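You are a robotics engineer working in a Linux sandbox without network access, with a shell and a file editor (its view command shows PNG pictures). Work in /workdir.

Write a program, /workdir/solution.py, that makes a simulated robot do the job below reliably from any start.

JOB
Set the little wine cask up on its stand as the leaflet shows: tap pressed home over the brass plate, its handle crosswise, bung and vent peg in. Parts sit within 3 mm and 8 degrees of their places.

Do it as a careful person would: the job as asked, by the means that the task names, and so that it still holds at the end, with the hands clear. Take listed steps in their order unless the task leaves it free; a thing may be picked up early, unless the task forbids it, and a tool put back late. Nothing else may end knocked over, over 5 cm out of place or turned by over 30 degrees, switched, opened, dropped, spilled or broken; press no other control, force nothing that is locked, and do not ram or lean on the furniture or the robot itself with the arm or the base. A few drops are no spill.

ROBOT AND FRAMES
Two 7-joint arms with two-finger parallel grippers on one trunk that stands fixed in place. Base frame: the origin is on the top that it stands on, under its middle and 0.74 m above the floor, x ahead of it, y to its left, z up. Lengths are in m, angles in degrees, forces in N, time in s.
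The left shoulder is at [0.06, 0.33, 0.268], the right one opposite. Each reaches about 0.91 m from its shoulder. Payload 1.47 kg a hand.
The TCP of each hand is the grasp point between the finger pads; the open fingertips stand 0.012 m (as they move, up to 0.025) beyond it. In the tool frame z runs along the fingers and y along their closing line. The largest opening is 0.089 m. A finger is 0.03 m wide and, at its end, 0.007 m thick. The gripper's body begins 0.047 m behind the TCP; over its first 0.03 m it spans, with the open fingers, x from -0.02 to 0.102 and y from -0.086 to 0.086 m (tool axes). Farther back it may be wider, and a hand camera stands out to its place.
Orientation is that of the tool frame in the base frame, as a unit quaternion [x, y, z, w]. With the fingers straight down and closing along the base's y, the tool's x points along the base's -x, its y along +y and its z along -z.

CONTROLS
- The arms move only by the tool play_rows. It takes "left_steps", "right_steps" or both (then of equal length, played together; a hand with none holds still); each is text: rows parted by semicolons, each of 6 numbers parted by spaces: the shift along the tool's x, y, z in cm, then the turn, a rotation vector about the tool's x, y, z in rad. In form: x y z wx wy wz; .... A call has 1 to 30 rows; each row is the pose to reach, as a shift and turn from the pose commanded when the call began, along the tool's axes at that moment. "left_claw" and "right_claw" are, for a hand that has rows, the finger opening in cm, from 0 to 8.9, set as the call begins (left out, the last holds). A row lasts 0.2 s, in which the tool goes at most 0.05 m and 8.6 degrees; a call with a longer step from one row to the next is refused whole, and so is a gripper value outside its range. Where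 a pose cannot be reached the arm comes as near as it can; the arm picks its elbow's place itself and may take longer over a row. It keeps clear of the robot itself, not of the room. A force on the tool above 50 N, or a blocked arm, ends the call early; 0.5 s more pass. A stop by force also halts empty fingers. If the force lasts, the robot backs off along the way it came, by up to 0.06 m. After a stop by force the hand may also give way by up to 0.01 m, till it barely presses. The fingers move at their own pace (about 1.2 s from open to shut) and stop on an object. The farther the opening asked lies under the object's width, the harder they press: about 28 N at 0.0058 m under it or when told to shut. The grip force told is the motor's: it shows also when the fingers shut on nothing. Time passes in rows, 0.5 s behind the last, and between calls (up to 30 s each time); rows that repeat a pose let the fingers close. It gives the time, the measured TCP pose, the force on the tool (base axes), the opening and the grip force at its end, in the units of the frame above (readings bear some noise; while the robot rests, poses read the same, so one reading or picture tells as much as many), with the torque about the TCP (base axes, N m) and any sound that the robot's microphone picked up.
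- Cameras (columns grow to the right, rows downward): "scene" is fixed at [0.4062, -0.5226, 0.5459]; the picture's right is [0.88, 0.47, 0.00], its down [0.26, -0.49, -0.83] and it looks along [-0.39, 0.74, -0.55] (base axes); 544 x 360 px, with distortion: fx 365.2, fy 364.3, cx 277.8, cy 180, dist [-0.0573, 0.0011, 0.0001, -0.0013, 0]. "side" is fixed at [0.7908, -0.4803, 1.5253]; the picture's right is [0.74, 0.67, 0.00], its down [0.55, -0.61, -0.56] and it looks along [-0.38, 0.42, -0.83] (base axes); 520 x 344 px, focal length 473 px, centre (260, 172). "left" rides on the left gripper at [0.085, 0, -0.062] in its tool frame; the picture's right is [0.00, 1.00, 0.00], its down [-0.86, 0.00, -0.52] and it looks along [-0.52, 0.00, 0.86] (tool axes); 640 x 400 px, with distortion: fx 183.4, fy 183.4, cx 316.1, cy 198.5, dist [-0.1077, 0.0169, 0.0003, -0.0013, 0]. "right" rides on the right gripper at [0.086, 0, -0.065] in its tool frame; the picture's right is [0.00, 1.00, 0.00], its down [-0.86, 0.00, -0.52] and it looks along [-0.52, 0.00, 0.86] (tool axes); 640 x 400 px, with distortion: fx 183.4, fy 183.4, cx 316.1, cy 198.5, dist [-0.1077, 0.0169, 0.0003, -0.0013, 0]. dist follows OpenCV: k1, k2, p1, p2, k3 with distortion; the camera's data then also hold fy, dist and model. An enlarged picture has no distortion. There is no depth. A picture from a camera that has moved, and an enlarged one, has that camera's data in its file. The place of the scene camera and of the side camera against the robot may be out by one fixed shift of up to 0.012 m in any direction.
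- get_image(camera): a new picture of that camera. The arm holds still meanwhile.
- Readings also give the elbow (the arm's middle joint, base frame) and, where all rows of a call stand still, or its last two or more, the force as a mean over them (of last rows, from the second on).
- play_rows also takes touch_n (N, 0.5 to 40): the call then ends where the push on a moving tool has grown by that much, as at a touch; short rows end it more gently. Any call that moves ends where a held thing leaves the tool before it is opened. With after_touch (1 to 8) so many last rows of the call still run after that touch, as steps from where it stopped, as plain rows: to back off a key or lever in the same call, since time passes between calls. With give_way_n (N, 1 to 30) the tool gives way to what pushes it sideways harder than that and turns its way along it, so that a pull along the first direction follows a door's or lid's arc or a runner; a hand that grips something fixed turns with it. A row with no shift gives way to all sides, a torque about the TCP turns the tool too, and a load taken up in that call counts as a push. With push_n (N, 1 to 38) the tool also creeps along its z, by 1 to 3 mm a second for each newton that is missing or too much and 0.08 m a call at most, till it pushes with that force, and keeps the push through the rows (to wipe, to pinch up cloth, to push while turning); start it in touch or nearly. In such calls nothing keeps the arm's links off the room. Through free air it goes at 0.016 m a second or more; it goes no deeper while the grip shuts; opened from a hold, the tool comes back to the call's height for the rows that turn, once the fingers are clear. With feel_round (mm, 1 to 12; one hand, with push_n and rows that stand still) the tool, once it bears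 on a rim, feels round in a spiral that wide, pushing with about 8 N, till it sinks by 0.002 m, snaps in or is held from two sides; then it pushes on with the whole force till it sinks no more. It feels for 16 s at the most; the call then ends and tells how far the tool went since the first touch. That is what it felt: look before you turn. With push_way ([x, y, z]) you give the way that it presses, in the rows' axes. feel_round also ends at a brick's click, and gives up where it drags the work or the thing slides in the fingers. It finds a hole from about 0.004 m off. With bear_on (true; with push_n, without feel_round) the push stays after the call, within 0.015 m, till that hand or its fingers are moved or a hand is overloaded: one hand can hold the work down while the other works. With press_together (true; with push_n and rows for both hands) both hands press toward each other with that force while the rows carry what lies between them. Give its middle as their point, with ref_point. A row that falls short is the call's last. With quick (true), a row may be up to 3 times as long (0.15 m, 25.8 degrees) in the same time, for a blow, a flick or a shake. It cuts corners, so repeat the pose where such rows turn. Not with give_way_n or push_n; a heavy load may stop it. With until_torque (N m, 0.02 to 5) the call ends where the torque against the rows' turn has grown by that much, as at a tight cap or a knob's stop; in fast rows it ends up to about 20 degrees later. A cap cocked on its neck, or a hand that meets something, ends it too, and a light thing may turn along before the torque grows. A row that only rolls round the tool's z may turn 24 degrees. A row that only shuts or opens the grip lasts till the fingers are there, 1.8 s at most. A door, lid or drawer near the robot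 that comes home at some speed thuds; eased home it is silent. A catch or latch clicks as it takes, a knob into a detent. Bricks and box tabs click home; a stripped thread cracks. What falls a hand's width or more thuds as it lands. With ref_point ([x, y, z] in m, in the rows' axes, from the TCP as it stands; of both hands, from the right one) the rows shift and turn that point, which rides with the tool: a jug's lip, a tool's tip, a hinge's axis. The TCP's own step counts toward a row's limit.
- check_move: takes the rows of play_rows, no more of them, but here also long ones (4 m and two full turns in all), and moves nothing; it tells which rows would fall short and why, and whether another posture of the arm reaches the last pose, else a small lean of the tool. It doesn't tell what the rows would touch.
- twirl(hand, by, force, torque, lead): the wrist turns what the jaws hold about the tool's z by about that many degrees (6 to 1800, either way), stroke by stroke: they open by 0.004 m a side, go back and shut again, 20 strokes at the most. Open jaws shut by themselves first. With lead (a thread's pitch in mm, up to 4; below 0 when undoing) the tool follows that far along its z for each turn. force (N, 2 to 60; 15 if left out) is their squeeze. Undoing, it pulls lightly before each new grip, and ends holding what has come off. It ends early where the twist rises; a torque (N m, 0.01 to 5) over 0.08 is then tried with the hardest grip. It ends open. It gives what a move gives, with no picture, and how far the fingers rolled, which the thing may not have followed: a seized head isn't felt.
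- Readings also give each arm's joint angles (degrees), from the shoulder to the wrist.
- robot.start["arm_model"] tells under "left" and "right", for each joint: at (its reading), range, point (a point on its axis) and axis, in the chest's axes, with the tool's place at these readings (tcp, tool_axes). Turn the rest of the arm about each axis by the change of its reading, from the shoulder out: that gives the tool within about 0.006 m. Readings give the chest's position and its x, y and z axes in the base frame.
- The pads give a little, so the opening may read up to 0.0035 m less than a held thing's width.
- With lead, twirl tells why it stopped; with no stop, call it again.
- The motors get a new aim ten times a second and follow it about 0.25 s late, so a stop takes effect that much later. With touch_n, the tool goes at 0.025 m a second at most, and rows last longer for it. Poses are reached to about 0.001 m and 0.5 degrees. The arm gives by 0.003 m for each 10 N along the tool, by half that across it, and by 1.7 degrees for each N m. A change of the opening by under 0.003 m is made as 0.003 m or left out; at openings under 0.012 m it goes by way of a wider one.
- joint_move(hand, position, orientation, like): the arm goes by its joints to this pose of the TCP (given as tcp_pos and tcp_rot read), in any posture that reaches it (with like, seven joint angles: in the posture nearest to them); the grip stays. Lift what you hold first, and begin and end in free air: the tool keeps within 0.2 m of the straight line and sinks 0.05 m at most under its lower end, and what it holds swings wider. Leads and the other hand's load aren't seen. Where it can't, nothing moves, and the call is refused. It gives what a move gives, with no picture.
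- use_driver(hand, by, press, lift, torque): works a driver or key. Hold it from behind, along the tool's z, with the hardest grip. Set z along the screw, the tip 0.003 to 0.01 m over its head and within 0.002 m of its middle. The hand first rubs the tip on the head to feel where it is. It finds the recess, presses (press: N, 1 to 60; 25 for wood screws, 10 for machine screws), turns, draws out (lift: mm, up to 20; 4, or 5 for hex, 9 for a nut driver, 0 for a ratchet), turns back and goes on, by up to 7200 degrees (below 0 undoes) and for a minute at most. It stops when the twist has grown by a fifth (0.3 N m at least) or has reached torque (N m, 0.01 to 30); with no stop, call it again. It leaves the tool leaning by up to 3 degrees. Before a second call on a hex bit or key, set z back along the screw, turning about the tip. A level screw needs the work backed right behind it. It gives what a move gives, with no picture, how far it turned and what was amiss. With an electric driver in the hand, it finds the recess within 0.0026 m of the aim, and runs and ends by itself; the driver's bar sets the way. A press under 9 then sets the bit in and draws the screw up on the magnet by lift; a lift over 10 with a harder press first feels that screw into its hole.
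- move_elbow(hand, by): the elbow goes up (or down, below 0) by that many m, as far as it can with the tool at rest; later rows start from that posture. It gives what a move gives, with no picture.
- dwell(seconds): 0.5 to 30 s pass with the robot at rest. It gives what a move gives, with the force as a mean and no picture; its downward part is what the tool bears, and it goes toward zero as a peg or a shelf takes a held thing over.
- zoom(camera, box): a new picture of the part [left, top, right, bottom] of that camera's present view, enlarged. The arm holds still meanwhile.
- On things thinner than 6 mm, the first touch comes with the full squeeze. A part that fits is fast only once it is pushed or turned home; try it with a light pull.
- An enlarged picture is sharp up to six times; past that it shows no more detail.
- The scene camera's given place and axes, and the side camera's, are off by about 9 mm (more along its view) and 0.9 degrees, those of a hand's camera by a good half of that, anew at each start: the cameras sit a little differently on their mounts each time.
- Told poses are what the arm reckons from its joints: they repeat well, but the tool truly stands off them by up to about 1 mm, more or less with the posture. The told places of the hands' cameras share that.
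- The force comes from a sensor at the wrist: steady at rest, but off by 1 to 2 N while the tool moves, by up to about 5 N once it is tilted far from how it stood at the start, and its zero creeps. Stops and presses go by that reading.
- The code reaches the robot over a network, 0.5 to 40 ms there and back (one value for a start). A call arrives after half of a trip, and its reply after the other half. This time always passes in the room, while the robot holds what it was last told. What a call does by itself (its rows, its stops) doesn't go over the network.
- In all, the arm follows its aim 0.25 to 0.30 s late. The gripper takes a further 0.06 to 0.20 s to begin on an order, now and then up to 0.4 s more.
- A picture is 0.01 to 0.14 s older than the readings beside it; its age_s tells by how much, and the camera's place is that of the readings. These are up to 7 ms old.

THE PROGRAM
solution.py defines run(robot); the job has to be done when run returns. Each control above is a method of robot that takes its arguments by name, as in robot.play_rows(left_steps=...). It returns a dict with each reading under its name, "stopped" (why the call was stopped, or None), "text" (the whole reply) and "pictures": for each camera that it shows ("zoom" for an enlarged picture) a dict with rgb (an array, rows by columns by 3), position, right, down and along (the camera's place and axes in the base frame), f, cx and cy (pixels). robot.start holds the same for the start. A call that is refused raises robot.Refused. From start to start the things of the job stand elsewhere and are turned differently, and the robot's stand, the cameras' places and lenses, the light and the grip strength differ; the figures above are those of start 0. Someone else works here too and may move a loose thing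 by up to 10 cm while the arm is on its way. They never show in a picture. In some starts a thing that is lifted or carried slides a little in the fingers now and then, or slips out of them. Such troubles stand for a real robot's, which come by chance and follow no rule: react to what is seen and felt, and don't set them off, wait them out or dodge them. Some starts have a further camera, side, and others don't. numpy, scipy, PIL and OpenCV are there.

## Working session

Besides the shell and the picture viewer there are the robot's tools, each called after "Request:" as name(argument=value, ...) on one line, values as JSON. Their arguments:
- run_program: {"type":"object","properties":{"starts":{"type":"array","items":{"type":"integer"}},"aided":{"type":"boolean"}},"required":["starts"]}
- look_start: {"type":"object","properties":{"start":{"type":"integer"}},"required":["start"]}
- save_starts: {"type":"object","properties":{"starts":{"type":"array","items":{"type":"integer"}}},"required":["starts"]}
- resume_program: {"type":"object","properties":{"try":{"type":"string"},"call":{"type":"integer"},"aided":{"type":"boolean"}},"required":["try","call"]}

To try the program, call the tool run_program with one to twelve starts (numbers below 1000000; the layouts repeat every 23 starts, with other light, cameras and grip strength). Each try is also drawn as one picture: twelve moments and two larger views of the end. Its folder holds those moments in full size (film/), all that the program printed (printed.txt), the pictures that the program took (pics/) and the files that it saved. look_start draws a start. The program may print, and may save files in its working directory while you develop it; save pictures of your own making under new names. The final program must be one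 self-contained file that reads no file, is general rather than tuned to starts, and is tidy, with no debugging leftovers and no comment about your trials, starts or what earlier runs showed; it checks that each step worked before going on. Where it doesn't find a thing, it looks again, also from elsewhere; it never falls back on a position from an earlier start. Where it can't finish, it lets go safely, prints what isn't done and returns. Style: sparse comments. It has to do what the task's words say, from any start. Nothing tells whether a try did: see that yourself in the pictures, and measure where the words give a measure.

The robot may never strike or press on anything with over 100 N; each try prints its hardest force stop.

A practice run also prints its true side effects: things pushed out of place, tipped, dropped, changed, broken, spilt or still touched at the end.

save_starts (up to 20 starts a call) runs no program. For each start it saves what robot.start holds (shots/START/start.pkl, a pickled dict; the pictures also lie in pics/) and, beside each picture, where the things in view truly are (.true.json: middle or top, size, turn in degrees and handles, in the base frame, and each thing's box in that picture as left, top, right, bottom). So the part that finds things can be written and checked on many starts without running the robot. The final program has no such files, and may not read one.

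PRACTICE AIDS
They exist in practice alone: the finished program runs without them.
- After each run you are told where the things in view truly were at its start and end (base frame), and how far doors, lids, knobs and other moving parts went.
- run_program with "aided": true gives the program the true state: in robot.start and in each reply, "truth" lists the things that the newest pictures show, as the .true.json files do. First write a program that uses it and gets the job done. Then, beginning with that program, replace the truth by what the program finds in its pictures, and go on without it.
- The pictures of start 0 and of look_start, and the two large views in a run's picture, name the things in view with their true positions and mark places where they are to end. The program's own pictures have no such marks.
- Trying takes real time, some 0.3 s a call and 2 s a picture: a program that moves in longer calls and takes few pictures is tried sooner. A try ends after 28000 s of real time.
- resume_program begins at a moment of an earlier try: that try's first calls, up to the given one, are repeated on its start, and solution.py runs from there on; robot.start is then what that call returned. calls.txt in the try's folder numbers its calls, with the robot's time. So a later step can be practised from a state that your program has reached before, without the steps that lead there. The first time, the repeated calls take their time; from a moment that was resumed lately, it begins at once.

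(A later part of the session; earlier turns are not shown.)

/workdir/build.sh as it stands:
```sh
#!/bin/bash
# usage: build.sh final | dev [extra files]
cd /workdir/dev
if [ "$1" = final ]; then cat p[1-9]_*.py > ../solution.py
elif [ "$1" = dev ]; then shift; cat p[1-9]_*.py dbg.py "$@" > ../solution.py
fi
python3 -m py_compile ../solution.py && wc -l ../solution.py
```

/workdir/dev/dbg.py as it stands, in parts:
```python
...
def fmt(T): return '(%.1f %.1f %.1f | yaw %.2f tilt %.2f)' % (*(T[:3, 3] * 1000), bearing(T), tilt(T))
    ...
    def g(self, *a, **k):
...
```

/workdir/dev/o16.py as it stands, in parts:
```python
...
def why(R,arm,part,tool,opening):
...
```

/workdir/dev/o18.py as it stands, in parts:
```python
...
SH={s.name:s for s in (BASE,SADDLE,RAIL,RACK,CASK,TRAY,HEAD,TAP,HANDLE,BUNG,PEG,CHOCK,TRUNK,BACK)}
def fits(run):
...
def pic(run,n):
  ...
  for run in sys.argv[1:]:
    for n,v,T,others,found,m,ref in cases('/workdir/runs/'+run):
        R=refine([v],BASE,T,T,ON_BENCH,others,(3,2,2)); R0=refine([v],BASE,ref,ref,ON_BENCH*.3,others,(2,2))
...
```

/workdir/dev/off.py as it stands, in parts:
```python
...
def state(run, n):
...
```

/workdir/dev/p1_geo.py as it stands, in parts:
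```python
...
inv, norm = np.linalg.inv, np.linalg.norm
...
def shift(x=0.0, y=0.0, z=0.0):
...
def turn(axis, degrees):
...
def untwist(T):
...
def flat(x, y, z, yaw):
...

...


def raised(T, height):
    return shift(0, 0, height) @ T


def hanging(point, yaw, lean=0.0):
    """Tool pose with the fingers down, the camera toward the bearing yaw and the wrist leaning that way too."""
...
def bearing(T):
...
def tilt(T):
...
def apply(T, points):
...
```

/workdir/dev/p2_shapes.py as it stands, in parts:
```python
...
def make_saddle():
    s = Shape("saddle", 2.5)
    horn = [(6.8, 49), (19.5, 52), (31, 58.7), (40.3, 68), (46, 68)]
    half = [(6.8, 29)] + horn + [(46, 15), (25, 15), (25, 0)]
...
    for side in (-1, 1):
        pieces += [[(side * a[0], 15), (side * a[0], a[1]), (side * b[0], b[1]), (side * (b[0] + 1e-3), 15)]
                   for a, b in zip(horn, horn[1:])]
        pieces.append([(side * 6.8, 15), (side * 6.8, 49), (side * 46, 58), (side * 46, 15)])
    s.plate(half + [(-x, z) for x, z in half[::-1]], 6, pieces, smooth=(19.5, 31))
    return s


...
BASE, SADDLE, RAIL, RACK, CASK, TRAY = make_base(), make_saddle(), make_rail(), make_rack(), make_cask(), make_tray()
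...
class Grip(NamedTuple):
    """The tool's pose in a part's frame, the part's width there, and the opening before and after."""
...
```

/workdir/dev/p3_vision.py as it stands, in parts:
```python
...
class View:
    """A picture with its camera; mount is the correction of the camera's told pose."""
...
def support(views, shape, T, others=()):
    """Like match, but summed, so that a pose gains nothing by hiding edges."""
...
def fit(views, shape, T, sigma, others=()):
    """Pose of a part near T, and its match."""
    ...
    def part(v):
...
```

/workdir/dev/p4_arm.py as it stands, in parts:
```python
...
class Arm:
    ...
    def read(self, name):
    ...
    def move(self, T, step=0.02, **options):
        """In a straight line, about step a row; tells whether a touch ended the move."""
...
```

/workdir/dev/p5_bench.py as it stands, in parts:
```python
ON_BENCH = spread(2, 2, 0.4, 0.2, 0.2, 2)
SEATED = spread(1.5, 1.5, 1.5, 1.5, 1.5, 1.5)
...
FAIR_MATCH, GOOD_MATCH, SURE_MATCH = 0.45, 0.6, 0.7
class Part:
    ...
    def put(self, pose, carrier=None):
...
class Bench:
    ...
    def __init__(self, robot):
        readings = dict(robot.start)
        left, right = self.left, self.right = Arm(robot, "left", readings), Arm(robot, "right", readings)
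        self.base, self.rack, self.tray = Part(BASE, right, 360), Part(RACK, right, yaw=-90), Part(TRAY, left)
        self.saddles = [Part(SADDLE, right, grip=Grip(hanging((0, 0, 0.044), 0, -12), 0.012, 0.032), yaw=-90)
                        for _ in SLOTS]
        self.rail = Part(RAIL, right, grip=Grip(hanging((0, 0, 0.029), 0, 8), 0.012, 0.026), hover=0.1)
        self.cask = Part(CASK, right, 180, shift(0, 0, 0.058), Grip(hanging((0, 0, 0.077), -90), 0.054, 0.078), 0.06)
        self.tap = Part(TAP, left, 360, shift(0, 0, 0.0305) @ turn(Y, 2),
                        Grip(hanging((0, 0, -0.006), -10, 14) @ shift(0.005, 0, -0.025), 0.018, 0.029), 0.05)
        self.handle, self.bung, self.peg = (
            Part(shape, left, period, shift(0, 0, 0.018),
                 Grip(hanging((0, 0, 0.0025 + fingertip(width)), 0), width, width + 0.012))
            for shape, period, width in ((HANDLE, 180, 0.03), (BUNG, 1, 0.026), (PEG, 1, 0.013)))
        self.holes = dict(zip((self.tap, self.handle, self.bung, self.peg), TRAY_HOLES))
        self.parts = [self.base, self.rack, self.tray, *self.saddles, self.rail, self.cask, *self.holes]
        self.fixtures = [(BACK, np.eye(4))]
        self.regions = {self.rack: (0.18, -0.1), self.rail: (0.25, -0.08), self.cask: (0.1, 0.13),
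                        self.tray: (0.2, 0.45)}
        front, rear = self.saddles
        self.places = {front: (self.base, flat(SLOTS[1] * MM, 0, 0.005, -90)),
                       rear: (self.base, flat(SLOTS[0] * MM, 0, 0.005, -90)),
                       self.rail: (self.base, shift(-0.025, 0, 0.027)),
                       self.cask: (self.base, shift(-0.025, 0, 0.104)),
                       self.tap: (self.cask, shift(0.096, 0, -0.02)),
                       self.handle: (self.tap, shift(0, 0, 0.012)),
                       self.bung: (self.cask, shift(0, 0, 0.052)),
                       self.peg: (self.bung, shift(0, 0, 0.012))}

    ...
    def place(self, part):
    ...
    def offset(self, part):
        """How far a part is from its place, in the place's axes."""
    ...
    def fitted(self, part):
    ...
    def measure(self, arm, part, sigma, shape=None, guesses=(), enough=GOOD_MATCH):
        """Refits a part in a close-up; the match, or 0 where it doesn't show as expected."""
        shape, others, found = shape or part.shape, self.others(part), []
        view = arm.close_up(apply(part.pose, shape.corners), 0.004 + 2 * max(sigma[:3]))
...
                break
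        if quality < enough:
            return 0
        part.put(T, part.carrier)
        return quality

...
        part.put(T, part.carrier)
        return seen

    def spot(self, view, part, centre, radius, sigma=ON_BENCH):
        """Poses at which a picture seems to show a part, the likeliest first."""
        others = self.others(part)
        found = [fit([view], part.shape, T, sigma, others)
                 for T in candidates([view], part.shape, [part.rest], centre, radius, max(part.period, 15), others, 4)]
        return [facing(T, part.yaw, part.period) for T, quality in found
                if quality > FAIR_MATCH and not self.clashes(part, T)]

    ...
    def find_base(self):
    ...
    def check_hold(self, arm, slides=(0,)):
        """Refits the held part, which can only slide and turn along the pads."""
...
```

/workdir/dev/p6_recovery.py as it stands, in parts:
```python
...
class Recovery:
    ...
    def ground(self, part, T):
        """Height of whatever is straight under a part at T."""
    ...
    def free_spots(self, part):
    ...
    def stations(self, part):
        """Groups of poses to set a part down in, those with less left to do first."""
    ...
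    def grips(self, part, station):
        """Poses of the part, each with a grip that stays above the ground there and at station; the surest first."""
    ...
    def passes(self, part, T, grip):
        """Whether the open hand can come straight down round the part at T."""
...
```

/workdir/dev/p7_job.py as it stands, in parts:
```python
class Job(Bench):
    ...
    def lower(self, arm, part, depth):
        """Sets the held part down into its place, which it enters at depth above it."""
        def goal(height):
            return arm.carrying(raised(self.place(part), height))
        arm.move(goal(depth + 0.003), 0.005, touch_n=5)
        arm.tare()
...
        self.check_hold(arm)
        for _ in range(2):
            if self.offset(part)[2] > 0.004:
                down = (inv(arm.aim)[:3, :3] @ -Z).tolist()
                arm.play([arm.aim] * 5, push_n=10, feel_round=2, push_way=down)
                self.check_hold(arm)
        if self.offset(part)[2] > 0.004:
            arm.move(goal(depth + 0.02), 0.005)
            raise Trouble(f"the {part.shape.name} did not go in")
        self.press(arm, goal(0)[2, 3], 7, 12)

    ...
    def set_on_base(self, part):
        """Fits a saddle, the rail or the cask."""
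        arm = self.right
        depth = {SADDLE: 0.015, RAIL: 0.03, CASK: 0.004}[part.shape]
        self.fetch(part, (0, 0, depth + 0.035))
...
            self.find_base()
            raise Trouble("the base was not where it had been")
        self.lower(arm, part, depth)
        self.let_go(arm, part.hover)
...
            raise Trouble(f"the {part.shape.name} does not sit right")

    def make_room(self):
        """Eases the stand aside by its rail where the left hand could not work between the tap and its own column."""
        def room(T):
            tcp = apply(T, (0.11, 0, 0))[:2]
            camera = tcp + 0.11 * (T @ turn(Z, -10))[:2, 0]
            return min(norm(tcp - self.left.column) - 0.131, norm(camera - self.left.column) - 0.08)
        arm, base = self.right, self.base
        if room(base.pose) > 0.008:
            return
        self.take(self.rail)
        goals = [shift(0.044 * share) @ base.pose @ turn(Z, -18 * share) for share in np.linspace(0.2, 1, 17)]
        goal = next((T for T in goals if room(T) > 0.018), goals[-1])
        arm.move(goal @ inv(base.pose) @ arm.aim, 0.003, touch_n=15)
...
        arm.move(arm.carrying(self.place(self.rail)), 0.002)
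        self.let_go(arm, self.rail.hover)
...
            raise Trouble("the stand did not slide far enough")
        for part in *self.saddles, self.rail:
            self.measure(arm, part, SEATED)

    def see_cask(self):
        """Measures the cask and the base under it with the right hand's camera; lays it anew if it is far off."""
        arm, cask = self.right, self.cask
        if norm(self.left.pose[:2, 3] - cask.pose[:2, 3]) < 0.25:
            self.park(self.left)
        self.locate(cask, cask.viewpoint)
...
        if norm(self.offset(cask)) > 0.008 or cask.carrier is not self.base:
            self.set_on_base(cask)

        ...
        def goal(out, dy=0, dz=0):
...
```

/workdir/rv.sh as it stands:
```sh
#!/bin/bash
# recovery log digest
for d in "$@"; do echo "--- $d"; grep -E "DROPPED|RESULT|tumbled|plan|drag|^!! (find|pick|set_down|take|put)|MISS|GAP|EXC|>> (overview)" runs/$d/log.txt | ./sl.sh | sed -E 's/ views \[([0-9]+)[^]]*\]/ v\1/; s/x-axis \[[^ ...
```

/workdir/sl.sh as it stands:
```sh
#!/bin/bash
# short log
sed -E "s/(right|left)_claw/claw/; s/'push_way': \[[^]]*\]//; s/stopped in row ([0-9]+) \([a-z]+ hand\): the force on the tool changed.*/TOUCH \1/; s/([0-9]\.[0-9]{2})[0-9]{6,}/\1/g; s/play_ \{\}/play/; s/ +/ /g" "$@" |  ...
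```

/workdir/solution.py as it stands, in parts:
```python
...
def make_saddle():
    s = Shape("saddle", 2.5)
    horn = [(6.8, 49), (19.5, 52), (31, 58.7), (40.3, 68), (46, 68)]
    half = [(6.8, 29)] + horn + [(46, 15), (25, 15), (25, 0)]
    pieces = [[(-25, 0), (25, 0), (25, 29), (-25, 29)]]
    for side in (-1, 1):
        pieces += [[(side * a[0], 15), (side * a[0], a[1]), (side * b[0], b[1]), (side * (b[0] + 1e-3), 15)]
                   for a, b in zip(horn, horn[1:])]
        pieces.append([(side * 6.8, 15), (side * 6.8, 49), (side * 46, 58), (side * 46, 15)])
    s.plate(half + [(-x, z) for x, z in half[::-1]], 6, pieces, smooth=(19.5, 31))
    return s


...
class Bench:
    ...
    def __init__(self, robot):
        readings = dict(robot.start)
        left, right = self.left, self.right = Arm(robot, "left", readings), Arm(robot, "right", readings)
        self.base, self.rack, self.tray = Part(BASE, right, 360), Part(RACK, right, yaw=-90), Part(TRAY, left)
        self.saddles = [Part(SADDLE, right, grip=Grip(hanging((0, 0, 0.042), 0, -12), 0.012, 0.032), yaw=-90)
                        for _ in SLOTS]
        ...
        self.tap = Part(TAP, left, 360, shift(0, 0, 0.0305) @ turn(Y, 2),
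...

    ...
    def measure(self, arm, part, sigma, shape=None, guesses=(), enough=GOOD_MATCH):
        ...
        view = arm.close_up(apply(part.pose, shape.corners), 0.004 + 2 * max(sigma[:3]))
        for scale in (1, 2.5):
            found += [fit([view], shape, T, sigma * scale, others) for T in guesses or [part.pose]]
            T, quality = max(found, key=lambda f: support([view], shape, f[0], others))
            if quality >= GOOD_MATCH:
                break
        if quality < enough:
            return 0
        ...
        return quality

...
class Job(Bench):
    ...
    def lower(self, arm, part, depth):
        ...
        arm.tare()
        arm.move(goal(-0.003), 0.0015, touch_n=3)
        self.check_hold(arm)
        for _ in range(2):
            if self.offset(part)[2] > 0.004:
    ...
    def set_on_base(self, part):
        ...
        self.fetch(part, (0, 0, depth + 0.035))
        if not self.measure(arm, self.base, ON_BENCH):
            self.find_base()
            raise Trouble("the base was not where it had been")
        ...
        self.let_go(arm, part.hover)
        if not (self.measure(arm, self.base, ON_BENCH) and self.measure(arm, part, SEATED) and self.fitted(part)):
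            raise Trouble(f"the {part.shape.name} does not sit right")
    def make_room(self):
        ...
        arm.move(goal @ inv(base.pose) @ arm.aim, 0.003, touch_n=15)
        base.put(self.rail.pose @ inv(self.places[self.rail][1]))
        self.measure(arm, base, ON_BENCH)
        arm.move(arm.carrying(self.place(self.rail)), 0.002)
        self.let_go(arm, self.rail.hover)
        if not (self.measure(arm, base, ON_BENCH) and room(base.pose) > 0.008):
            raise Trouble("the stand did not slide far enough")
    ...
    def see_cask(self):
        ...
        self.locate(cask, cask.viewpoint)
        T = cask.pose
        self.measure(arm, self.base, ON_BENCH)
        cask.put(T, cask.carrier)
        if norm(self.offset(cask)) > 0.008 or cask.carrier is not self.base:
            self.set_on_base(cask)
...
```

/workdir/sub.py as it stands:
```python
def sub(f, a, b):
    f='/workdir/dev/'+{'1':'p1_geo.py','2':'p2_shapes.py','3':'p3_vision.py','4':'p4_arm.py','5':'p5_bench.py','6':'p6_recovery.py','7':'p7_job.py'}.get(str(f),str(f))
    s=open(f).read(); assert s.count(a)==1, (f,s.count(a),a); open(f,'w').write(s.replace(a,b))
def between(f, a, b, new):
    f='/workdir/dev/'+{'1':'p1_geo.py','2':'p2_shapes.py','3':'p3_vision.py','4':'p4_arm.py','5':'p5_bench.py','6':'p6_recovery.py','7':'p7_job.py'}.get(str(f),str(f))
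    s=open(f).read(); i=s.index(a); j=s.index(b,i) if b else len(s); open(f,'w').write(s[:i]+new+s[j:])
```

```bash
cd /workdir && python3 - <<'E'
import sys; sys.path.insert(0,'/workdir')
from sub import *
sub(1,'''def raised(T, height):''','''def levelled(T):
    return flat(*T[:2, 3], 0, bearing(T))


def raised(T, height):''')
sub(2,'''    pieces = [[(-25, 0), (25, 0), (25, 29), (-25, 29)]]
''','''    pieces = [[(-x, z), (x, z), (x, 29), (-x, 29)] for x, z in ((46, 15), (25, 0))]
''')
sub(5,"grip=Grip(hanging((0, 0, 0.042), 0, -12), 0.012, 0.032)","grip=Grip(hanging((0, 0, 0.044), 0, -12), 0.012, 0.032)")
sub(5,'''        for scale in (1, 2.5):
            found += [fit([view], shape, T, sigma * scale, others) for T in guesses or [part.pose]]
            T, quality = max(found, key=lambda f: support([view], shape, f[0], others))
            if quality >= GOOD_MATCH:
                break
''','''        for scale, handicap in ((1, 0), (2.5, 6)):
            for guess in guesses or [part.pose]:
                T, quality = fit([view], shape, guess, sigma * scale, others)
                found.append((support([view], shape, T, others) - handicap * (quality >= enough), T, quality))
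            _, T, quality = max(found, key=lambda f: f[0])
            if quality >= 0.8:
                break
''')
sub(5,'''    def spot(self, view''','''    def see_base(self, arm, part):
        """Measures the base, flat on the bench, where it was or where a part that was just seen on it suggests."""
        base, T = self.base, part.pose
        guesses = [levelled(G @ base.pose) for G in (np.eye(4), shift(*(T - self.place(part))[:3, 3]))]
        seen = self.measure(arm, base, ON_BENCH, guesses=guesses)
        base.put(levelled(base.pose))
        part.put(T, part.carrier)
        return seen

    def spot(self, view''')
sub(7,'''        arm.move(goal(-0.003), 0.0015, touch_n=3)
        self.check_hold(arm)
''','''        for force in (3, 5, 5):
            if self.offset(part)[2] > 0.002:
                arm.move(goal(-0.003), 0.0015, touch_n=force)
        self.check_hold(arm)
''')
sub(7,'''        if not self.measure(arm, self.base, ON_BENCH):
            self.find_base()''','''        if not self.see_base(arm, part):
            self.find_base()''')
sub(7,"if not (self.measure(arm, self.base, ON_BENCH) and self.measure(arm, part, SEATED) and self.fitted(part)):","if not (self.see_base(arm, part) and self.measure(arm, part, SEATED) and self.fitted(part)):")
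sub(7,'''        base.put(self.rail.pose @ inv(self.places[self.rail][1]))
        self.measure(arm, base, ON_BENCH)
''','''        base.put(levelled(self.rail.pose @ inv(self.places[self.rail][1])))
        self.see_base(arm, self.rail)
''')
sub(7,"if not (self.measure(arm, base, ON_BENCH) and room(base.pose) > 0.008):","if not (self.see_base(arm, self.rail) and room(base.pose) > 0.008):")
sub(7,'''        T = cask.pose
        self.measure(arm, self.base, ON_BENCH)
        cask.put(T, cask.carrier)
''','''        self.see_base(arm, cask)
''')
E
cd dev; cat > o22.py <<'E'
from o18 import *
from itertools import groupby
# replay measures; show where a wide search beats the narrow one
for run in sys.argv[1:]:
    run='/workdir/runs/'+run; t=time.process_time(); N=W=0
    log=open(run+'/log.txt').read(); sees={int(n) for n in re.findall(r'see v(\d+)',log)}
    for (n,name),G in groupby((r for r in fits(run) if len(r[1])==1),key=lambda r:(r[1][0][0],r[2])):
        G=list(G)
        if n not in sees or name not in SH: continue
        _,mount,tool,opening=G[0][1][0]; sigma=G[0][4]; O=[(SH[s],P) for s,P in G[0][5]]; s=SH[name]
        G=[g for g in G if np.allclose(g[4],sigma)]; N+=1
        v=View(pic(run,n),mount,tool,opening)
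        best=lambda k:max(((support([v],s,T,O),T,q) for g in G for T,q in [fit([v],s,g[3],sigma*k,O)]),key=lambda f:f[0])
        if max(g[7] for g in G)>.82: continue
        a=best(1)
        if a[2]>=.8: continue
        b=best(2.5); W+=1
        if b[0]-a[0]>3: print(run[-8:],n,name,'m %.2f>%.2f'%(a[2],b[2]),'s %.0f>%.0f'%(a[0],b[0]),(untwist(inv(a[1])@b[1])*np.r_[[1e3]*3,[57.3]*3]).round(1),flush=True)
    print(run[-8:],N,'measures',W,'wide %.0fs'%(time.process_time()-t))
E
(python3 o22.py 037_start132 037_start130 037_start127 037_start128 037_start133 036_start121 036_start114 > /tmp/a.txt & python3 o22.py 037_start139 037_start134 037_start135 037_start136 036_start120 036_start118 > /tmp/b.txt; wait); cat /tmp/a.txt /tmp/b.txt | sed -E 's/ +/ /g; s/\[ /[/g' | cut -c1-150
```

```text
start132 65 saddle m 0.75>0.81 s 51>55 [0.1 0.3 -0.1 0.4 -0.3 0.2]
start132 74 base m 0.63>0.74 s 46>65 [-0.1 -0. -0.5 -0.2 -0.4 -0.1]
start132 86 base m 0.42>0.74 s 16>71 [-0. 4.3 -0.3 -0.3 -0.2 -0.4]
start132 87 saddle m 0.49>0.72 s 28>49 [2.2 -0.7 3.4 -0.7 3.3 0.1]
start132 95 saddle m 0.61>0.88 s 26>55 [5.2 0.3 -2.8 -0. -4.3 -0.4]
start132 99 saddle m 0.63>0.87 s 30>54 [4. 0.5 -2.8 0.2 -3.4 -0.3]
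start132 101 saddle m 0.61>0.86 s 28>50 [3.9 0.7 -2.2 0.5 -3.2 -0.2]
start132 103 saddle m 0.62>0.87 s 28>50 [4.1 0.9 -2.2 0.6 -3.3 -0.2]
start132 21 measures 11 wide 4s
start130 107 base m 0.62>0.86 s 31>67 [0.2 5.6 0.2 -0.1 0.1 -0.5]
start130 217 tap m 0.75>0.81 s 62>67 [0. -0.1 0. 0.4 -0. -0.2]
start130 351 vent peg m 0.75>0.80 s 28>31 [-0.7 -0. -0.3 -0.1 1.3 0. ]
start130 71 measures 13 wide 13s
start127 362 vent peg m 0.68>0.83 s 27>35 [-0.5 0.3 -0.5 0.7 -0.6 -0. ]
start127 364 vent peg m 0.68>0.75 s 25>29 [-0.6 -0.3 -0.6 -0.7 -0.5 -0. ]
start127 392 handle m 0.73>0.83 s 29>32 [-0.4 -0.1 -0.3 -0.3 0.5 0.2]
start127 69 measures 8 wide 4s
start128 64 saddle m 0.80>0.82 s 84>89 [0.1 -0.7 0. -0.9 -0.1 -0.5]
start128 86 saddle m 0.77>0.82 s 80>88 [0.1 -0.1 0.2 -0.6 -0.1 0.1]
start128 67 measures 16 wide 15s
start133 66 saddle m 0.78>0.88 s 71>78 [-0. 0.1 -0.3 0.1 -0.3 -0. ]
start133 195 tap m 0.76>0.79 s 64>68 [0. -0. 0. 0.2 0. -0. ]
start133 226 cask head m 0.66>0.86 s 10>18 [-1.3 0.1 -1. -0. 0.1 0.1]
start133 366 vent peg m 0.75>0.83 s 21>24 [-0.3 -0.2 -0.3 -0.6 0.1 0. ]
start133 73 measures 13 wide 18s
start121 120 base m 0.76>0.78 s 50>54 [0.3 -0.2 0.7 0.1 -0.3 -0.1]
start121 82 measures 11 wide 6s
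start114 73 base m 0.79>0.81 s 83>88 [-0. -0.1 -0. -0.3 -0.1 -0. ]
start114 65 measures 11 wide 9s
start139 291 rail m 0.73>0.81 s 48>76 [-4.1 0.6 -3.4 2. 1.8 -0.1]
start139 302 base m 0.67>0.78 s 44>65 [0.8 0.5 -1.6 0. 0.7 0.5]
start139 303 saddle m 0.67>0.81 s 52>75 [-0.5 -0.1 -0.6 -0.2 0.7 0.1]
start139 358 tap m 0.77>0.80 s 81>87 [-0.5 0.1 -0.4 -0.1 0.1 0. ]
start139 368 tap m 0.73>0.79 s 59>66 [-0.1 0.1 -0.1 -0.4 0. -0. ]
start139 560 vent peg m 0.78>0.82 s 32>35 [0.6 -0.4 0.7 -0.8 0.7 0. ]
start139 92 measures 19 wide 15s
start134 314 bung m 0.78>0.89 s 39>48 [0.2 0.1 0.2 1. -0.1 -0. ]
start134 316 bung m 0.78>0.90 s 38>48 [0.1 0.2 0.1 1.1 -0. 0. ]
start134 69 measures 8 wide 3s
start135 73 base m 0.78>0.79 s 78>81 [-0. -0. -0.1 -0.2 0. -0. ]
start135 123 base m 0.74>0.79 s 43>47 [0.2 0.2 0.6 0. -0.3 0.2]
start135 64 measures 10 wide 7s
start136 216 tap m 0.74>0.81 s 61>67 [0.1 -0.1 0.1 0.4 -0. -0.2]
start136 237 cask head m 0.73>0.88 s 16>24 [-1.5 0.6 -1.2 0. 0. -0. ]
start136 75 measures 10 wide 13s
start120 88 saddle m 0.75>0.78 s 47>50 [0. 0.2 0.1 0.2 -0. 0.1]
start120 80 measures 15 wide 16s
start118 65 measures 5 wide 2s
```

```bash
cd /workdir && ./build.sh dev && rm -rf dev_bak_ctx10 && cp -r dev dev_bak_ctx10
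```

```text
2038 ../solution.py
```

Request:
run_program(starts=[140,141,142,143,144,145,147,153,155,159,162,169])

```text
start 140: the program ran to its end; ended at 504 s after 378 calls; force stops 0; side effects: none; picture: runs/038_start140/film.png
truly, at the start (base frame, m): cask stand base middle [0.239, 0.109, 0.01], turned 117.0 degrees; cask saddle middle [0.21, -0.12, 0.034], turned 90.0 degrees; cask saddle middle [0.14, -0.12, 0.034], turned 90.0 degrees; notched rail middle [0.262, -0.13, 0.01], turned 102.0 degrees; little wine cask middle [0.06, 0.15, 0.07], turned 180.0 degrees; tap handle middle [0.225, 0.42, 0.02], turned -180.0 degrees; wooden bung middle [0.225, 0.475, 0.018], turned 90.0 degrees; vent peg middle [0.225, 0.525, 0.019], turned 90.0 degrees; brass tap middle [0.225, 0.345, 0.022], turned -180.0 degrees
truly, at the end (base frame, m): cask stand base middle [0.239, 0.109, 0.01], turned 117.0 degrees; cask saddle middle [0.232, 0.123, 0.039], turned -153.0 degrees; cask saddle middle [0.268, 0.051, 0.039], turned -153.0 degrees; notched rail middle [0.25, 0.086, 0.037], turned 117.0 degrees; little wine cask middle [0.25, 0.087, 0.116], turned -153.0 degrees; tap handle middle [0.208, 0.172, 0.098], turned -153.0 degrees; wooden bung middle [0.251, 0.086, 0.155], turned 117.0 degrees; vent peg middle [0.25, 0.087, 0.169], turned 119.0 degrees; brass tap middle [0.216, 0.155, 0.075], turned -153.0 degrees

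start 141: the program ran to its end; ended at 504 s after 369 calls; force stops 0; side effects: none; picture: runs/038_start141/film.png
truly, at the start (base frame, m): cask stand base middle [0.241, 0.168, 0.01], turned 62.0 degrees; cask saddle middle [0.21, -0.12, 0.034], turned 90.0 degrees; cask saddle middle [0.14, -0.12, 0.034], turned 90.0 degrees; notched rail middle [0.262, -0.074, 0.01], turned 85.0 degrees; little wine cask middle [0.06, 0.15, 0.07], turned 180.0 degrees; tap handle middle [0.225, 0.42, 0.02], turned -180.0 degrees; wooden bung middle [0.225, 0.475, 0.018], turned 90.0 degrees; vent peg middle [0.225, 0.525, 0.019], turned 90.0 degrees; brass tap middle [0.225, 0.345, 0.022], turned -180.0 degrees
truly, at the end (base frame, m): cask stand base middle [0.241, 0.168, 0.01], turned 62.0 degrees; cask saddle middle [0.248, 0.182, 0.039], turned 152.0 degrees; cask saddle middle [0.21, 0.11, 0.039], turned 152.0 degrees; notched rail middle [0.229, 0.146, 0.037], turned 62.0 degrees; little wine cask middle [0.228, 0.145, 0.115], turned 152.0 degrees; tap handle middle [0.274, 0.229, 0.097], turned 152.0 degrees; wooden bung middle [0.229, 0.145, 0.155], turned 62.0 degrees; vent peg middle [0.229, 0.145, 0.168], turned 62.0 degrees; brass tap middle [0.264, 0.212, 0.074], turned 152.0 degrees

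start 142: the program ran to its end; ended at 499 s after 374 calls; force stops 0; side effects: none; picture: runs/038_start142/film.png
truly, at the start (base frame, m): cask stand base middle [0.174, 0.126, 0.01], turned 83.0 degrees; cask saddle middle [0.16, -0.12, 0.034], turned 90.0 degrees; cask saddle middle [0.09, -0.12, 0.034], turned 90.0 degrees; notched rail middle [0.221, -0.121, 0.01], turned 82.0 degrees; little wine cask middle [0.01, 0.15, 0.07], turned -180.0 degrees; tap handle middle [0.175, 0.42, 0.02], turned -180.0 degrees; wooden bung middle [0.175, 0.475, 0.018], turned 90.0 degrees; vent peg middle [0.175, 0.525, 0.019], turned 90.0 degrees; brass tap middle [0.175, 0.345, 0.022], turned -180.0 degrees
truly, at the end (base frame, m): cask stand base middle [0.174, 0.126, 0.01], turned 84.0 degrees; cask saddle middle [0.175, 0.141, 0.039], turned 174.0 degrees; cask saddle middle [0.167, 0.061, 0.039], turned 174.0 degrees; notched rail middle [0.171, 0.101, 0.037], turned 84.0 degrees; little wine cask middle [0.171, 0.1, 0.115], turned 174.0 degrees; tap handle middle [0.181, 0.196, 0.097], turned 174.0 degrees; wooden bung middle [0.17, 0.1, 0.155], turned 84.0 degrees; vent peg middle [0.17, 0.1, 0.168], turned 84.0 degrees; brass tap middle [0.179, 0.175, 0.074], turned 174.0 degrees

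start 143: the program ran to its end; ended at 492 s after 362 calls; force stops 0; side effects: none; picture: runs/038_start143/film.png
truly, at the start (base frame, m): cask stand base middle [0.228, 0.136, 0.01], turned 78.0 degrees; cask saddle middle [0.21, -0.12, 0.034], turned 90.0 degrees; cask saddle middle [0.14, -0.12, 0.034], turned 90.0 degrees; notched rail middle [0.335, -0.137, 0.01], turned 78.0 degrees; little wine cask middle [0.06, 0.15, 0.07], turned 180.0 degrees; tap handle middle [0.225, 0.42, 0.02], turned -180.0 degrees; wooden bung middle [0.225, 0.475, 0.018], turned 90.0 degrees; vent peg middle [0.225, 0.525, 0.019], turned 90.0 degrees; brass tap middle [0.225, 0.345, 0.022], turned -180.0 degrees
truly, at the end (base frame, m): cask stand base middle [0.228, 0.136, 0.01], turned 78.0 degrees; cask saddle middle [0.232, 0.151, 0.039], turned 168.0 degrees; cask saddle middle [0.215, 0.072, 0.039], turned 168.0 degrees; notched rail middle [0.224, 0.112, 0.037], turned 78.0 degrees; little wine cask middle [0.224, 0.112, 0.116], turned 168.0 degrees; tap handle middle [0.244, 0.205, 0.098], turned 167.0 degrees; wooden bung middle [0.224, 0.111, 0.155], turned 77.0 degrees; vent peg middle [0.224, 0.111, 0.168], turned 78.0 degrees; brass tap middle [0.239, 0.186, 0.075], turned 168.0 degrees

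start 144: the program ran to its end; ended at 551 s after 411 calls; force stops 0; side effects: none; picture: runs/038_start144/film.png
truly, at the start (base frame, m): cask stand base middle [0.22, 0.105, 0.01], turned 94.0 degrees; cask saddle middle [0.21, -0.12, 0.034], turned 90.0 degrees; cask saddle middle [0.14, -0.12, 0.034], turned 90.0 degrees; notched rail middle [0.297, -0.148, 0.01], turned 115.0 degrees; little wine cask middle [0.06, 0.15, 0.07], turned 180.0 degrees; tap handle middle [0.225, 0.42, 0.02], turned -180.0 degrees; wooden bung middle [0.225, 0.475, 0.018], turned 90.0 degrees; vent peg middle [0.225, 0.525, 0.019], turned 90.0 degrees; brass tap middle [0.225, 0.345, 0.022], turned -180.0 degrees
truly, at the end (base frame, m): cask stand base middle [0.22, 0.105, 0.01], turned 94.0 degrees; cask saddle middle [0.219, 0.12, 0.039], turned -176.0 degrees; cask saddle middle [0.225, 0.04, 0.039], turned -176.0 degrees; notched rail middle [0.222, 0.08, 0.037], turned 94.0 degrees; little wine cask middle [0.222, 0.08, 0.116], turned -176.0 degrees; tap handle middle [0.216, 0.176, 0.098], turned -175.0 degrees; wooden bung middle [0.222, 0.08, 0.155], turned 94.0 degrees; vent peg middle [0.222, 0.08, 0.169], turned 94.0 degrees; brass tap middle [0.216, 0.156, 0.075], turned -176.0 degrees
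last look at the handle: the handle does not sit right

start 145: the program ran to its end; ended at 474 s after 360 calls; force stops 0; side effects: none; picture: runs/038_start145/film.png
truly, at the start (base frame, m): cask stand base middle [0.222, 0.122, 0.01], turned 77.0 degrees; cask saddle middle [0.21, -0.12, 0.034], turned 90.0 degrees; cask saddle middle [0.14, -0.12, 0.034], turned 90.0 degrees; notched rail middle [0.297, -0.096, 0.01], turned 81.0 degrees; little wine cask middle [0.06, 0.15, 0.07], turned 180.0 degrees; tap handle middle [0.225, 0.42, 0.02], turned -180.0 degrees; wooden bung middle [0.225, 0.475, 0.018], turned 90.0 degrees; vent peg middle [0.225, 0.525, 0.019], turned 90.0 degrees; brass tap middle [0.225, 0.345, 0.022], turned -180.0 degrees
truly, at the end (base frame, m): cask stand base middle [0.222, 0.122, 0.01], turned 77.0 degrees; cask saddle middle [0.225, 0.137, 0.039], turned 167.0 degrees; cask saddle middle [0.207, 0.059, 0.039], turned 167.0 degrees; notched rail middle [0.216, 0.098, 0.037], turned 77.0 degrees; little wine cask middle [0.216, 0.098, 0.116], turned 167.0 degrees; tap handle middle [0.238, 0.191, 0.098], turned 167.0 degrees; wooden bung middle [0.216, 0.098, 0.155], turned 77.0 degrees; vent peg middle [0.216, 0.098, 0.169], turned 77.0 degrees; brass tap middle [0.233, 0.172, 0.075], turned 167.0 degrees

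start 147: the program ran to its end; ended at 514 s after 364 calls; force stops 0; side effects: none; picture: runs/038_start147/film.png
truly, at the start (base frame, m): cask stand base middle [0.267, 0.157, 0.01], turned 85.0 degrees; cask saddle middle [0.21, -0.12, 0.034], turned 90.0 degrees; cask saddle middle [0.14, -0.12, 0.034], turned 90.0 degrees; notched rail middle [0.293, -0.164, 0.01], turned 63.0 degrees; little wine cask middle [0.06, 0.15, 0.07], turned -180.0 degrees; tap handle middle [0.225, 0.42, 0.02], turned -180.0 degrees; wooden bung middle [0.225, 0.475, 0.018], turned 90.0 degrees; vent peg middle [0.225, 0.525, 0.019], turned 90.0 degrees; brass tap middle [0.225, 0.345, 0.022], turned -180.0 degrees
truly, at the end (base frame, m): cask stand base middle [0.266, 0.156, 0.01], turned 84.0 degrees; cask saddle middle [0.267, 0.172, 0.039], turned 174.0 degrees; cask saddle middle [0.258, 0.091, 0.039], turned 174.0 degrees; notched rail middle [0.262, 0.131, 0.037], turned 84.0 degrees; little wine cask middle [0.263, 0.131, 0.116], turned 174.0 degrees; tap handle middle [0.273, 0.226, 0.098], turned 174.0 degrees; wooden bung middle [0.263, 0.131, 0.155], turned 84.0 degrees; vent peg middle [0.263, 0.131, 0.168], turned 84.0 degrees; brass tap middle [0.271, 0.207, 0.075], turned 174.0 degrees

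start 153: the program ran to its end; ended at 537 s after 385 calls; force stops 0; side effects: none; picture: runs/038_start153/film.png
truly, at the start (base frame, m): cask stand base middle [0.212, 0.127, 0.01], turned 88.0 degrees; cask saddle middle [0.16, -0.12, 0.034], turned 90.0 degrees; cask saddle middle [0.09, -0.12, 0.034], turned 90.0 degrees; notched rail middle [0.29, -0.13, 0.01], turned 95.0 degrees; little wine cask middle [0.01, 0.15, 0.07], turned -180.0 degrees; tap handle middle [0.175, 0.42, 0.02], turned -180.0 degrees; wooden bung middle [0.175, 0.475, 0.018], turned 90.0 degrees; vent peg middle [0.175, 0.525, 0.019], turned 90.0 degrees; brass tap middle [0.175, 0.345, 0.022], turned -180.0 degrees
truly, at the end (base frame, m): cask stand base middle [0.212, 0.127, 0.01], turned 88.0 degrees; cask saddle middle [0.212, 0.142, 0.039], turned 179.0 degrees; cask saddle middle [0.211, 0.062, 0.039], turned 178.0 degrees; notched rail middle [0.211, 0.102, 0.037], turned 89.0 degrees; little wine cask middle [0.211, 0.102, 0.116], turned 179.0 degrees; tap handle middle [0.213, 0.198, 0.098], turned 179.0 degrees; wooden bung middle [0.211, 0.102, 0.155], turned 89.0 degrees; vent peg middle [0.211, 0.102, 0.169], turned 89.0 degrees; brass tap middle [0.213, 0.178, 0.075], turned 179.0 degrees

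start 155: the program ran to its end; ended at 507 s after 369 calls; force stops 0; side effects: none; picture: runs/038_start155/film.png
truly, at the start (base frame, m): cask stand base middle [0.253, 0.151, 0.01], turned 75.0 degrees; cask saddle middle [0.21, -0.12, 0.034], turned 90.0 degrees; cask saddle middle [0.14, -0.12, 0.034], turned 90.0 degrees; notched rail middle [0.306, -0.094, 0.01], turned 108.0 degrees; little wine cask middle [0.06, 0.15, 0.07], turned -180.0 degrees; tap handle middle [0.225, 0.42, 0.02], turned -180.0 degrees; wooden bung middle [0.225, 0.475, 0.018], turned 90.0 degrees; vent peg middle [0.225, 0.525, 0.019], turned 90.0 degrees; brass tap middle [0.225, 0.345, 0.022], turned -180.0 degrees
truly, at the end (base frame, m): cask stand base middle [0.253, 0.151, 0.01], turned 75.0 degrees; cask saddle middle [0.256, 0.166, 0.039], turned 165.0 degrees; cask saddle middle [0.236, 0.087, 0.039], turned 165.0 degrees; notched rail middle [0.245, 0.127, 0.037], turned 75.0 degrees; little wine cask middle [0.246, 0.126, 0.115], turned 165.0 degrees; tap handle middle [0.27, 0.219, 0.098], turned 164.0 degrees; wooden bung middle [0.246, 0.126, 0.155], turned 75.0 degrees; vent peg middle [0.246, 0.126, 0.168], turned 75.0 degrees; brass tap middle [0.265, 0.199, 0.075], turned 165.0 degrees

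start 159: the program ran to its end; ended at 512 s after 373 calls; force stops 0; side effects: none; picture: runs/038_start159/film.png
truly, at the start (base frame, m): cask stand base middle [0.213, 0.175, 0.01], turned 103.0 degrees; cask saddle middle [0.16, -0.12, 0.034], turned 90.0 degrees; cask saddle middle [0.09, -0.12, 0.034], turned 90.0 degrees; notched rail middle [0.24, -0.049, 0.01], turned 102.0 degrees; little wine cask middle [0.01, 0.15, 0.07], turned -180.0 degrees; tap handle middle [0.175, 0.42, 0.02], turned -180.0 degrees; wooden bung middle [0.175, 0.475, 0.018], turned 90.0 degrees; vent peg middle [0.175, 0.525, 0.019], turned 90.0 degrees; brass tap middle [0.175, 0.345, 0.022], turned -180.0 degrees
truly, at the end (base frame, m): cask stand base middle [0.218, 0.176, 0.01], turned 101.0 degrees; cask saddle middle [0.215, 0.192, 0.039], turned -169.0 degrees; cask saddle middle [0.231, 0.112, 0.039], turned -169.0 degrees; notched rail middle [0.223, 0.152, 0.037], turned 101.0 degrees; little wine cask middle [0.223, 0.153, 0.115], turned -169.0 degrees; tap handle middle [0.205, 0.247, 0.098], turned -169.0 degrees; wooden bung middle [0.224, 0.152, 0.155], turned 101.0 degrees; vent peg middle [0.223, 0.153, 0.168], turned 101.0 degrees; brass tap middle [0.208, 0.228, 0.075], turned -169.0 degrees

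start 162: the program ran to its end; ended at 1705 s after 724 calls; force stops 0; side effects: none; picture: runs/038_start162/film.png
truly, at the start (base frame, m): cask stand base middle [0.199, 0.127, 0.01], turned 115.0 degrees; cask saddle middle [0.16, -0.12, 0.034], turned 90.0 degrees; cask saddle middle [0.09, -0.12, 0.034], turned 90.0 degrees; notched rail middle [0.242, -0.106, 0.01], turned 80.0 degrees; little wine cask middle [0.01, 0.15, 0.07], turned -180.0 degrees; tap handle middle [0.175, 0.42, 0.02], turned -180.0 degrees; wooden bung middle [0.175, 0.475, 0.018], turned 90.0 degrees; vent peg middle [0.175, 0.525, 0.019], turned 90.0 degrees; brass tap middle [0.175, 0.345, 0.022], turned -180.0 degrees
truly, at the end (base frame, m): cask stand base middle [0.199, 0.127, 0.01], turned 115.0 degrees; cask saddle middle [0.273, 0.28, 0.006], turned 90.0 degrees; cask saddle middle [0.09, -0.12, 0.034], turned 90.0 degrees; notched rail middle [0.242, -0.106, 0.01], turned 80.0 degrees; little wine cask middle [0.01, 0.15, 0.07], turned -180.0 degrees; tap handle middle [0.175, 0.42, 0.02], turned -180.0 degrees; wooden bung middle [0.175, 0.475, 0.018], turned 90.0 degrees; vent peg middle [0.175, 0.525, 0.019], turned 90.0 degrees; brass tap middle [0.175, 0.345, 0.022], turned -180.0 degrees
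front saddle in its slot: the saddle left the fingers
front saddle in its slot: the saddle could not be stood up
front saddle in its slot: the saddle could not be stood up
Not done: front saddle in its slot; rear saddle in its slot; rail in the saddles; room at the tap's end; cask on the saddles; a second look over the bench; tap pressed home; cask in the middle; handle in the tap; bung in; vent peg in; last look at the handle; last look at the cask

start 169: the program ran to its end; ended at 523 s after 399 calls; force stops 0; side effects: none; picture: runs/038_start169/film.png
truly, at the start (base frame, m): cask stand base middle [0.184, 0.103, 0.01], turned 110.0 degrees; cask saddle middle [0.16, -0.12, 0.034], turned 90.0 degrees; cask saddle middle [0.09, -0.12, 0.034], turned 90.0 degrees; notched rail middle [0.224, -0.117, 0.01], turned 63.0 degrees; little wine cask middle [0.01, 0.15, 0.07], turned -180.0 degrees; tap handle middle [0.175, 0.42, 0.02], turned -180.0 degrees; wooden bung middle [0.175, 0.475, 0.018], turned 90.0 degrees; vent peg middle [0.175, 0.525, 0.019], turned 90.0 degrees; brass tap middle [0.175, 0.345, 0.022], turned -180.0 degrees
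truly, at the end (base frame, m): cask stand base middle [0.196, 0.104, 0.01], turned 106.0 degrees; cask saddle middle [0.191, 0.118, 0.039], turned -164.0 degrees; cask saddle middle [0.213, 0.041, 0.039], turned -164.0 degrees; notched rail middle [0.202, 0.079, 0.037], turned 106.0 degrees; little wine cask middle [0.202, 0.079, 0.115], turned -164.0 degrees; tap handle middle [0.177, 0.171, 0.098], turned -164.0 degrees; wooden bung middle [0.202, 0.079, 0.155], turned 106.0 degrees; vent peg middle [0.202, 0.079, 0.168], turned 126.0 degrees; brass tap middle [0.181, 0.152, 0.075], turned -164.0 degrees
```

```bash
cd /workdir; echo "[ctx10] run036 12/12; run037 10/12 (fixed: base levelled, see_base, wide refit, saddle core); run038 11/12 (162: saddle slipped, not stood up). starts used up to 147,153,155,159,162,169" >> NOTES*; ./rv.sh 038_start162 | cut -c1-135 | head -50
```

```text
--- 038_start162
>> overview #48
 EXC #70 right joint_move (190 142 134 25 168) the saddle left the fingers None 
 tumbled saddle v75 spot [190 141 19] r 57 -> (198 136 26 -158 90) m95 12.8s
 tumbled saddle v87 spot [186 168 19] r 24 -> (198 136 25 -158 90) m94 12.4s
 plan right part (198 136 25 -158 90) tool (204 193 44 111 179) w 39 station (241 280 6 90 90) tool (292 253 25 0 180) 20.1s
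 tumbled saddle v132 spot [275 279 0 ] r 57 -> (242 279 5 90 89) m92 14.7s
 tumbled saddle v144 spot [276 279 -1] r 24 -> (242 279 4 90 89) m90 14.9s
 plan right part (242 279 4 90 89) tool (293 306 25 -179 179) w 39 station (241 280 6 90 90) tool (292 306 26 180 180) 18.6s
 tumbled saddle v186 spot [274 279 0 ] r 57 -> (240 278 4 89 90) m93 15.7s
 tumbled saddle v198 spot [274 278 -1] r 24 -> (240 278 4 89 89) m92 15.7s
 plan right part (240 278 4 89 89) tool (291 252 25 179 179) w 39 station (241 280 6 90 90) tool (292 253 26 180 180) 27.7s
 tumbled saddle v240 spot [275 279 0 ] r 57 -> (241 279 4 90 89) m92 23.9s
 tumbled saddle v252 spot [274 279 -1] r 24 -> (241 279 4 90 89) m92 22.2s
 plan right part (241 279 4 90 89) tool (295 306 25 -179 179) w 39 station (241 280 6 90 90) tool (295 306 26 180 180) 29.4s
 tumbled saddle v294 spot [274 280 0 ] r 57 -> (240 279 5 89 90) m92 20.9s
 tumbled saddle v306 spot [274 279 -1] r 24 -> (240 279 4 89 90) m91 19.8s
 plan right part (240 279 4 89 90) tool (294 253 26 -0 179) w 39 station (241 280 6 90 90) tool (295 253 26 0 180) 25.1s
 tumbled saddle v347 spot [275 280 0 ] r 57 -> (241 280 5 90 89) m92 20.6s
 tumbled saddle v359 spot [275 280 -1] r 24 -> (241 280 4 -89 90) m91 19.2s
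 plan right part (241 280 4 90 90) tool (295 307 25 0 179) w 39 station (241 280 6 90 90) tool (295 306 26 0 180) 24.7s
 tumbled saddle v401 spot [275 280 0 ] r 57 -> (241 280 5 89 90) m93 21.0s
 tumbled saddle v413 spot [275 280 -1] r 24 -> (241 280 4 89 89) m90 20.3s
 plan right part (241 280 4 89 89) tool (292 306 25 -0 179) w 39 station (241 280 6 90 90) tool (292 306 26 0 180) 23.9s
 tumbled saddle v455 spot [275 279 0 ] r 57 -> (241 279 4 -90 89) m91 18.3s
 tumbled saddle v467 spot [275 279 -1] r 24 -> (241 279 4 89 89) m92 19.0s
 plan right part (241 279 4 89 89) tool (295 253 25 -0 179) w 39 station (241 280 6 90 90) tool (295 253 26 0 180) 23.8s
 tumbled saddle v509 spot [275 280 0 ] r 57 -> (241 279 4 90 90) m92 19.4s
 tumbled saddle v521 spot [275 279 -2] r 24 -> (241 279 4 90 89) m91 17.4s
 plan right part (241 279 4 90 89) tool (289 306 25 0 179) w 39 station (241 280 6 90 90) tool (289 306 26 0 180) 22.6s
 tumbled saddle v563 spot [275 279 0 ] r 57 -> (241 279 4 -89 89) m93 20.5s
 tumbled saddle v575 spot [275 279 -1 ] r 24 -> (241 279 5 90 89) m91 20.6s
 plan right part (241 279 5 90 89) tool (292 306 25 180 179) w 39 station (241 280 6 90 90) tool (292 306 26 180 180) 25.0s
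 tumbled saddle v617 spot [275 280 0 ] r 57 -> (240 279 4 89 90) m93 20.2s
 tumbled saddle v629 spot [274 279 -1] r 24 -> (240 279 4 89 89) m91 19.3s
 plan right part (240 279 4 89 89) tool (294 253 26 -0 179) w 39 station (241 280 6 90 90) tool (295 253 26 0 180) 24.3s
 tumbled saddle v671 spot [275 279 0 ] r 57 -> (241 279 5 -89 90) m92 18.4s
 tumbled saddle v683 spot [275 280 -1] r 24 -> (241 280 5 90 90) m92 18.3s
 plan right part (241 280 5 90 90) tool (293 306 25 -179 179) w 39 station (241 280 6 90 90) tool (292 306 26 180 180) 22.2s
```

```bash
cd /workdir && awk '/>> set_handle/{f++} f>=2' runs/038_start144/log.txt | grep -E "see|MISS|^!!|^>>|tumbled" | cut -c1-135 | head -24
```

```text
>> set_handle  #349
  see v352 handle (215.2 175.4 94.7 | yaw 95.16 tilt 2.73) m 0.88 moved [-0.32 -2.23 -1.04 | -0.33 0.79 0.39] fit157
  see v356 handle (215.2 174.5 95.3 | yaw 94.84 tilt 3.27) m 0.81 moved [-1.17 -2.14 -0.43 | 0.16 1.00 0.05] fit159
  see v360 handle (214.4 173.8 93.8 | yaw 94.72 tilt 3.60) m 0.70 moved [-1.81 -1.33 -1.99 | 0.54 0.88 -0.06] fit161
!! set_handle the handle does not sit right
>> set_handle  #360
>> feed handle #360
  see v364 cask head (221.9 79.2 103.5 | yaw 94.42 tilt 0.64) m 0.87 moved [-0.46 -1.64 -0.03 | -0.00 0.34 -0.03] fit163
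  see v365 tap (214.4 175.1 83.3 | yaw 94.67 tilt 2.27) m 0.82 moved [0.09 -0.23 0.03 | -0.70 0.04 -0.04] fit164
>> take handle #365
  see v370 handle (215.1 174.7 94.5 | yaw 95.02 tilt 3.02) m 0.87 moved [1.21 1.12 1.22 | -0.25 0.29 0.36] fit165
  see v376 held handle (216.5 175.5 131.9 | yaw 94.54 tilt 2.99) m 0.83 moved [-0.37 -0.48 0.47 | 0.08 -2.30 0.00] fit166
  see v378 held handle (214.6 175.7 115.3 | yaw 94.72 tilt 2.01) m 0.85 moved [0.30 0.50 -0.22 | -0.01 -0.05 0.05] fit170
  see v388 held handle (215.1 174.6 96.2 | yaw 94.73 tilt 2.33) m 0.90 moved [-0.22 -0.11 -0.29 | -0.02 0.39 -0.01] fit171
  see v392 handle (214.8 175.0 95.2 | yaw 95.35 tilt 2.26) m 0.81 moved [-0.24 0.06 -0.13 | -0.05 0.16 0.67] fit172
>> centre_cask  #392
  see v397 cask (221.5 78.0 103.6 | yaw 93.80 tilt 0.47) m 0.83 moved [-1.13 0.50 0.15 | -0.75 -0.07 -0.62] fit173
  see v398 base (220.0 104.6 -0.0 | yaw 93.83 tilt 0.02) m 0.88 moved [-0.32 0.01 -0.04 | -0.00 0.02 -0.03] fit174
>> take cask #398
  see v401 cask (221.1 78.4 104.0 | yaw 93.83 tilt 0.48) m 0.83 moved [0.42 0.35 0.41 | 0.00 0.02 0.03] fit176
  see v409 cask (221.5 79.5 104.0 | yaw 93.78 tilt 0.17) m 0.82 moved [-0.17 0.01 -0.19 | -0.04 0.25 -0.12] fit177
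  see v410 base (219.6 104.8 0.0 | yaw 93.82 tilt 0.01) m 0.88 moved [0.25 0.31 0.01 | -0.00 0.01 -0.01] fit178
>> put_back  #411
>> put_back  #411
```

```bash
cd /workdir/dev && ls ../runs/038_start162/state*.pkl | tr '\n' ' ' && cat > o17.py <<'E'
from o16 import *
job=state('038_start162',70); R=job.recovery; part=job.saddles[0]
for yaw in (90,):
    T=flat(.241,.28,0,yaw)@shift(0,0,.006)@turn(X,90); part.put(T); part.lost=True; print(fmt(T), apply(T,SADDLE.middle), R.ground(part,T))
    print([ (s[:2,3]*1000).round() for s in R.free_spots(part)])
    S=next(R.stations(part)); print(len(S), Counter((tuple((s[:2,3]*1000).round())) for s in S))
    G=R.grips(part,S[0]); ok=[(T,g) for T,g in G[:300] if R.passes(part,T,g) and R.passes(part,S[0],g)]
    print(len(G),len(ok))
    by={}
    for T,g in ok: by.setdefault((round(g.width*1000),round(180-tilt(T@g.pose)),round(180-tilt(S[0]@g.pose))),[]).append((T,g))
    for key in sorted(by):
      for arm in job.right,job.left:
        picks=[why(R,arm,part,T@g.pose,g.opening) for T,g in by[key][:4]]
        good=[g for (T,g),w in zip(by[key],picks) if w=='ok']
        print('   ',arm.side[0],key,dict(Counter(picks)),dict(Counter(why(R,arm,part,s@good[0].pose,good[0].opening) for s in S[::3])) if good else '')
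E
timeout 550 python3 o17.py | cut -c1-190
```

```text
../runs/038_start162/state48.pkl ../runs/038_start162/state60.pkl ../runs/038_start162/state70.pkl (241.0 280.0 6.0 | yaw 90 tilt 90) [0.28 0.28 0.01] 0.0
[array([275., 280.]), array([275., 360.]), array([275., 420.]), array([275., 500.]), array([275., 580.]), array([ 235., -240.])]
34 Counter({(np.float64(275.0), np.float64(280.0)): 12, (np.float64(275.0), np.float64(360.0)): 12, (np.float64(235.0), np.float64(-240.0)): 10})
24 24
    r (39, 45, 45) {'ik': 2, 'ok': 2} {'ik': 3, 'hand:tray': 3, 'hand:base': 3, 'hand:rail': 1, 'hand:rack': 1, 'hand:trunk': 1}
    l (39, 45, 45) {'ok': 4} {'hand:base': 2, 'ok': 6, 'ik': 3, 'limb:back of the bench': 1}
    r (39, 50, 40) {'ik': 4} 
    l (39, 50, 40) {'ok': 4} {'ok': 8, 'ik': 3, 'hand:rail': 1}
    r (39, 55, 35) {'ik': 4} 
    l (39, 55, 35) {'ok': 4} {'ok': 7, 'ik': 4, 'limb:back of the bench': 1}
    r (39, 60, 30) {'ik': 4} 
    l (39, 60, 30) {'ok': 4} {'ok': 6, 'hand:trunk': 5, 'limb:back of the bench': 1}
    r (39, 65, 25) {'ik': 4} 
    l (39, 65, 25) {'low': 2, 'ok': 2} {'ok': 7, 'hand:trunk': 3, 'ik': 2}
    r (39, 70, 20) {'ik': 4} 
    l (39, 70, 20) {'ik': 4} 
```

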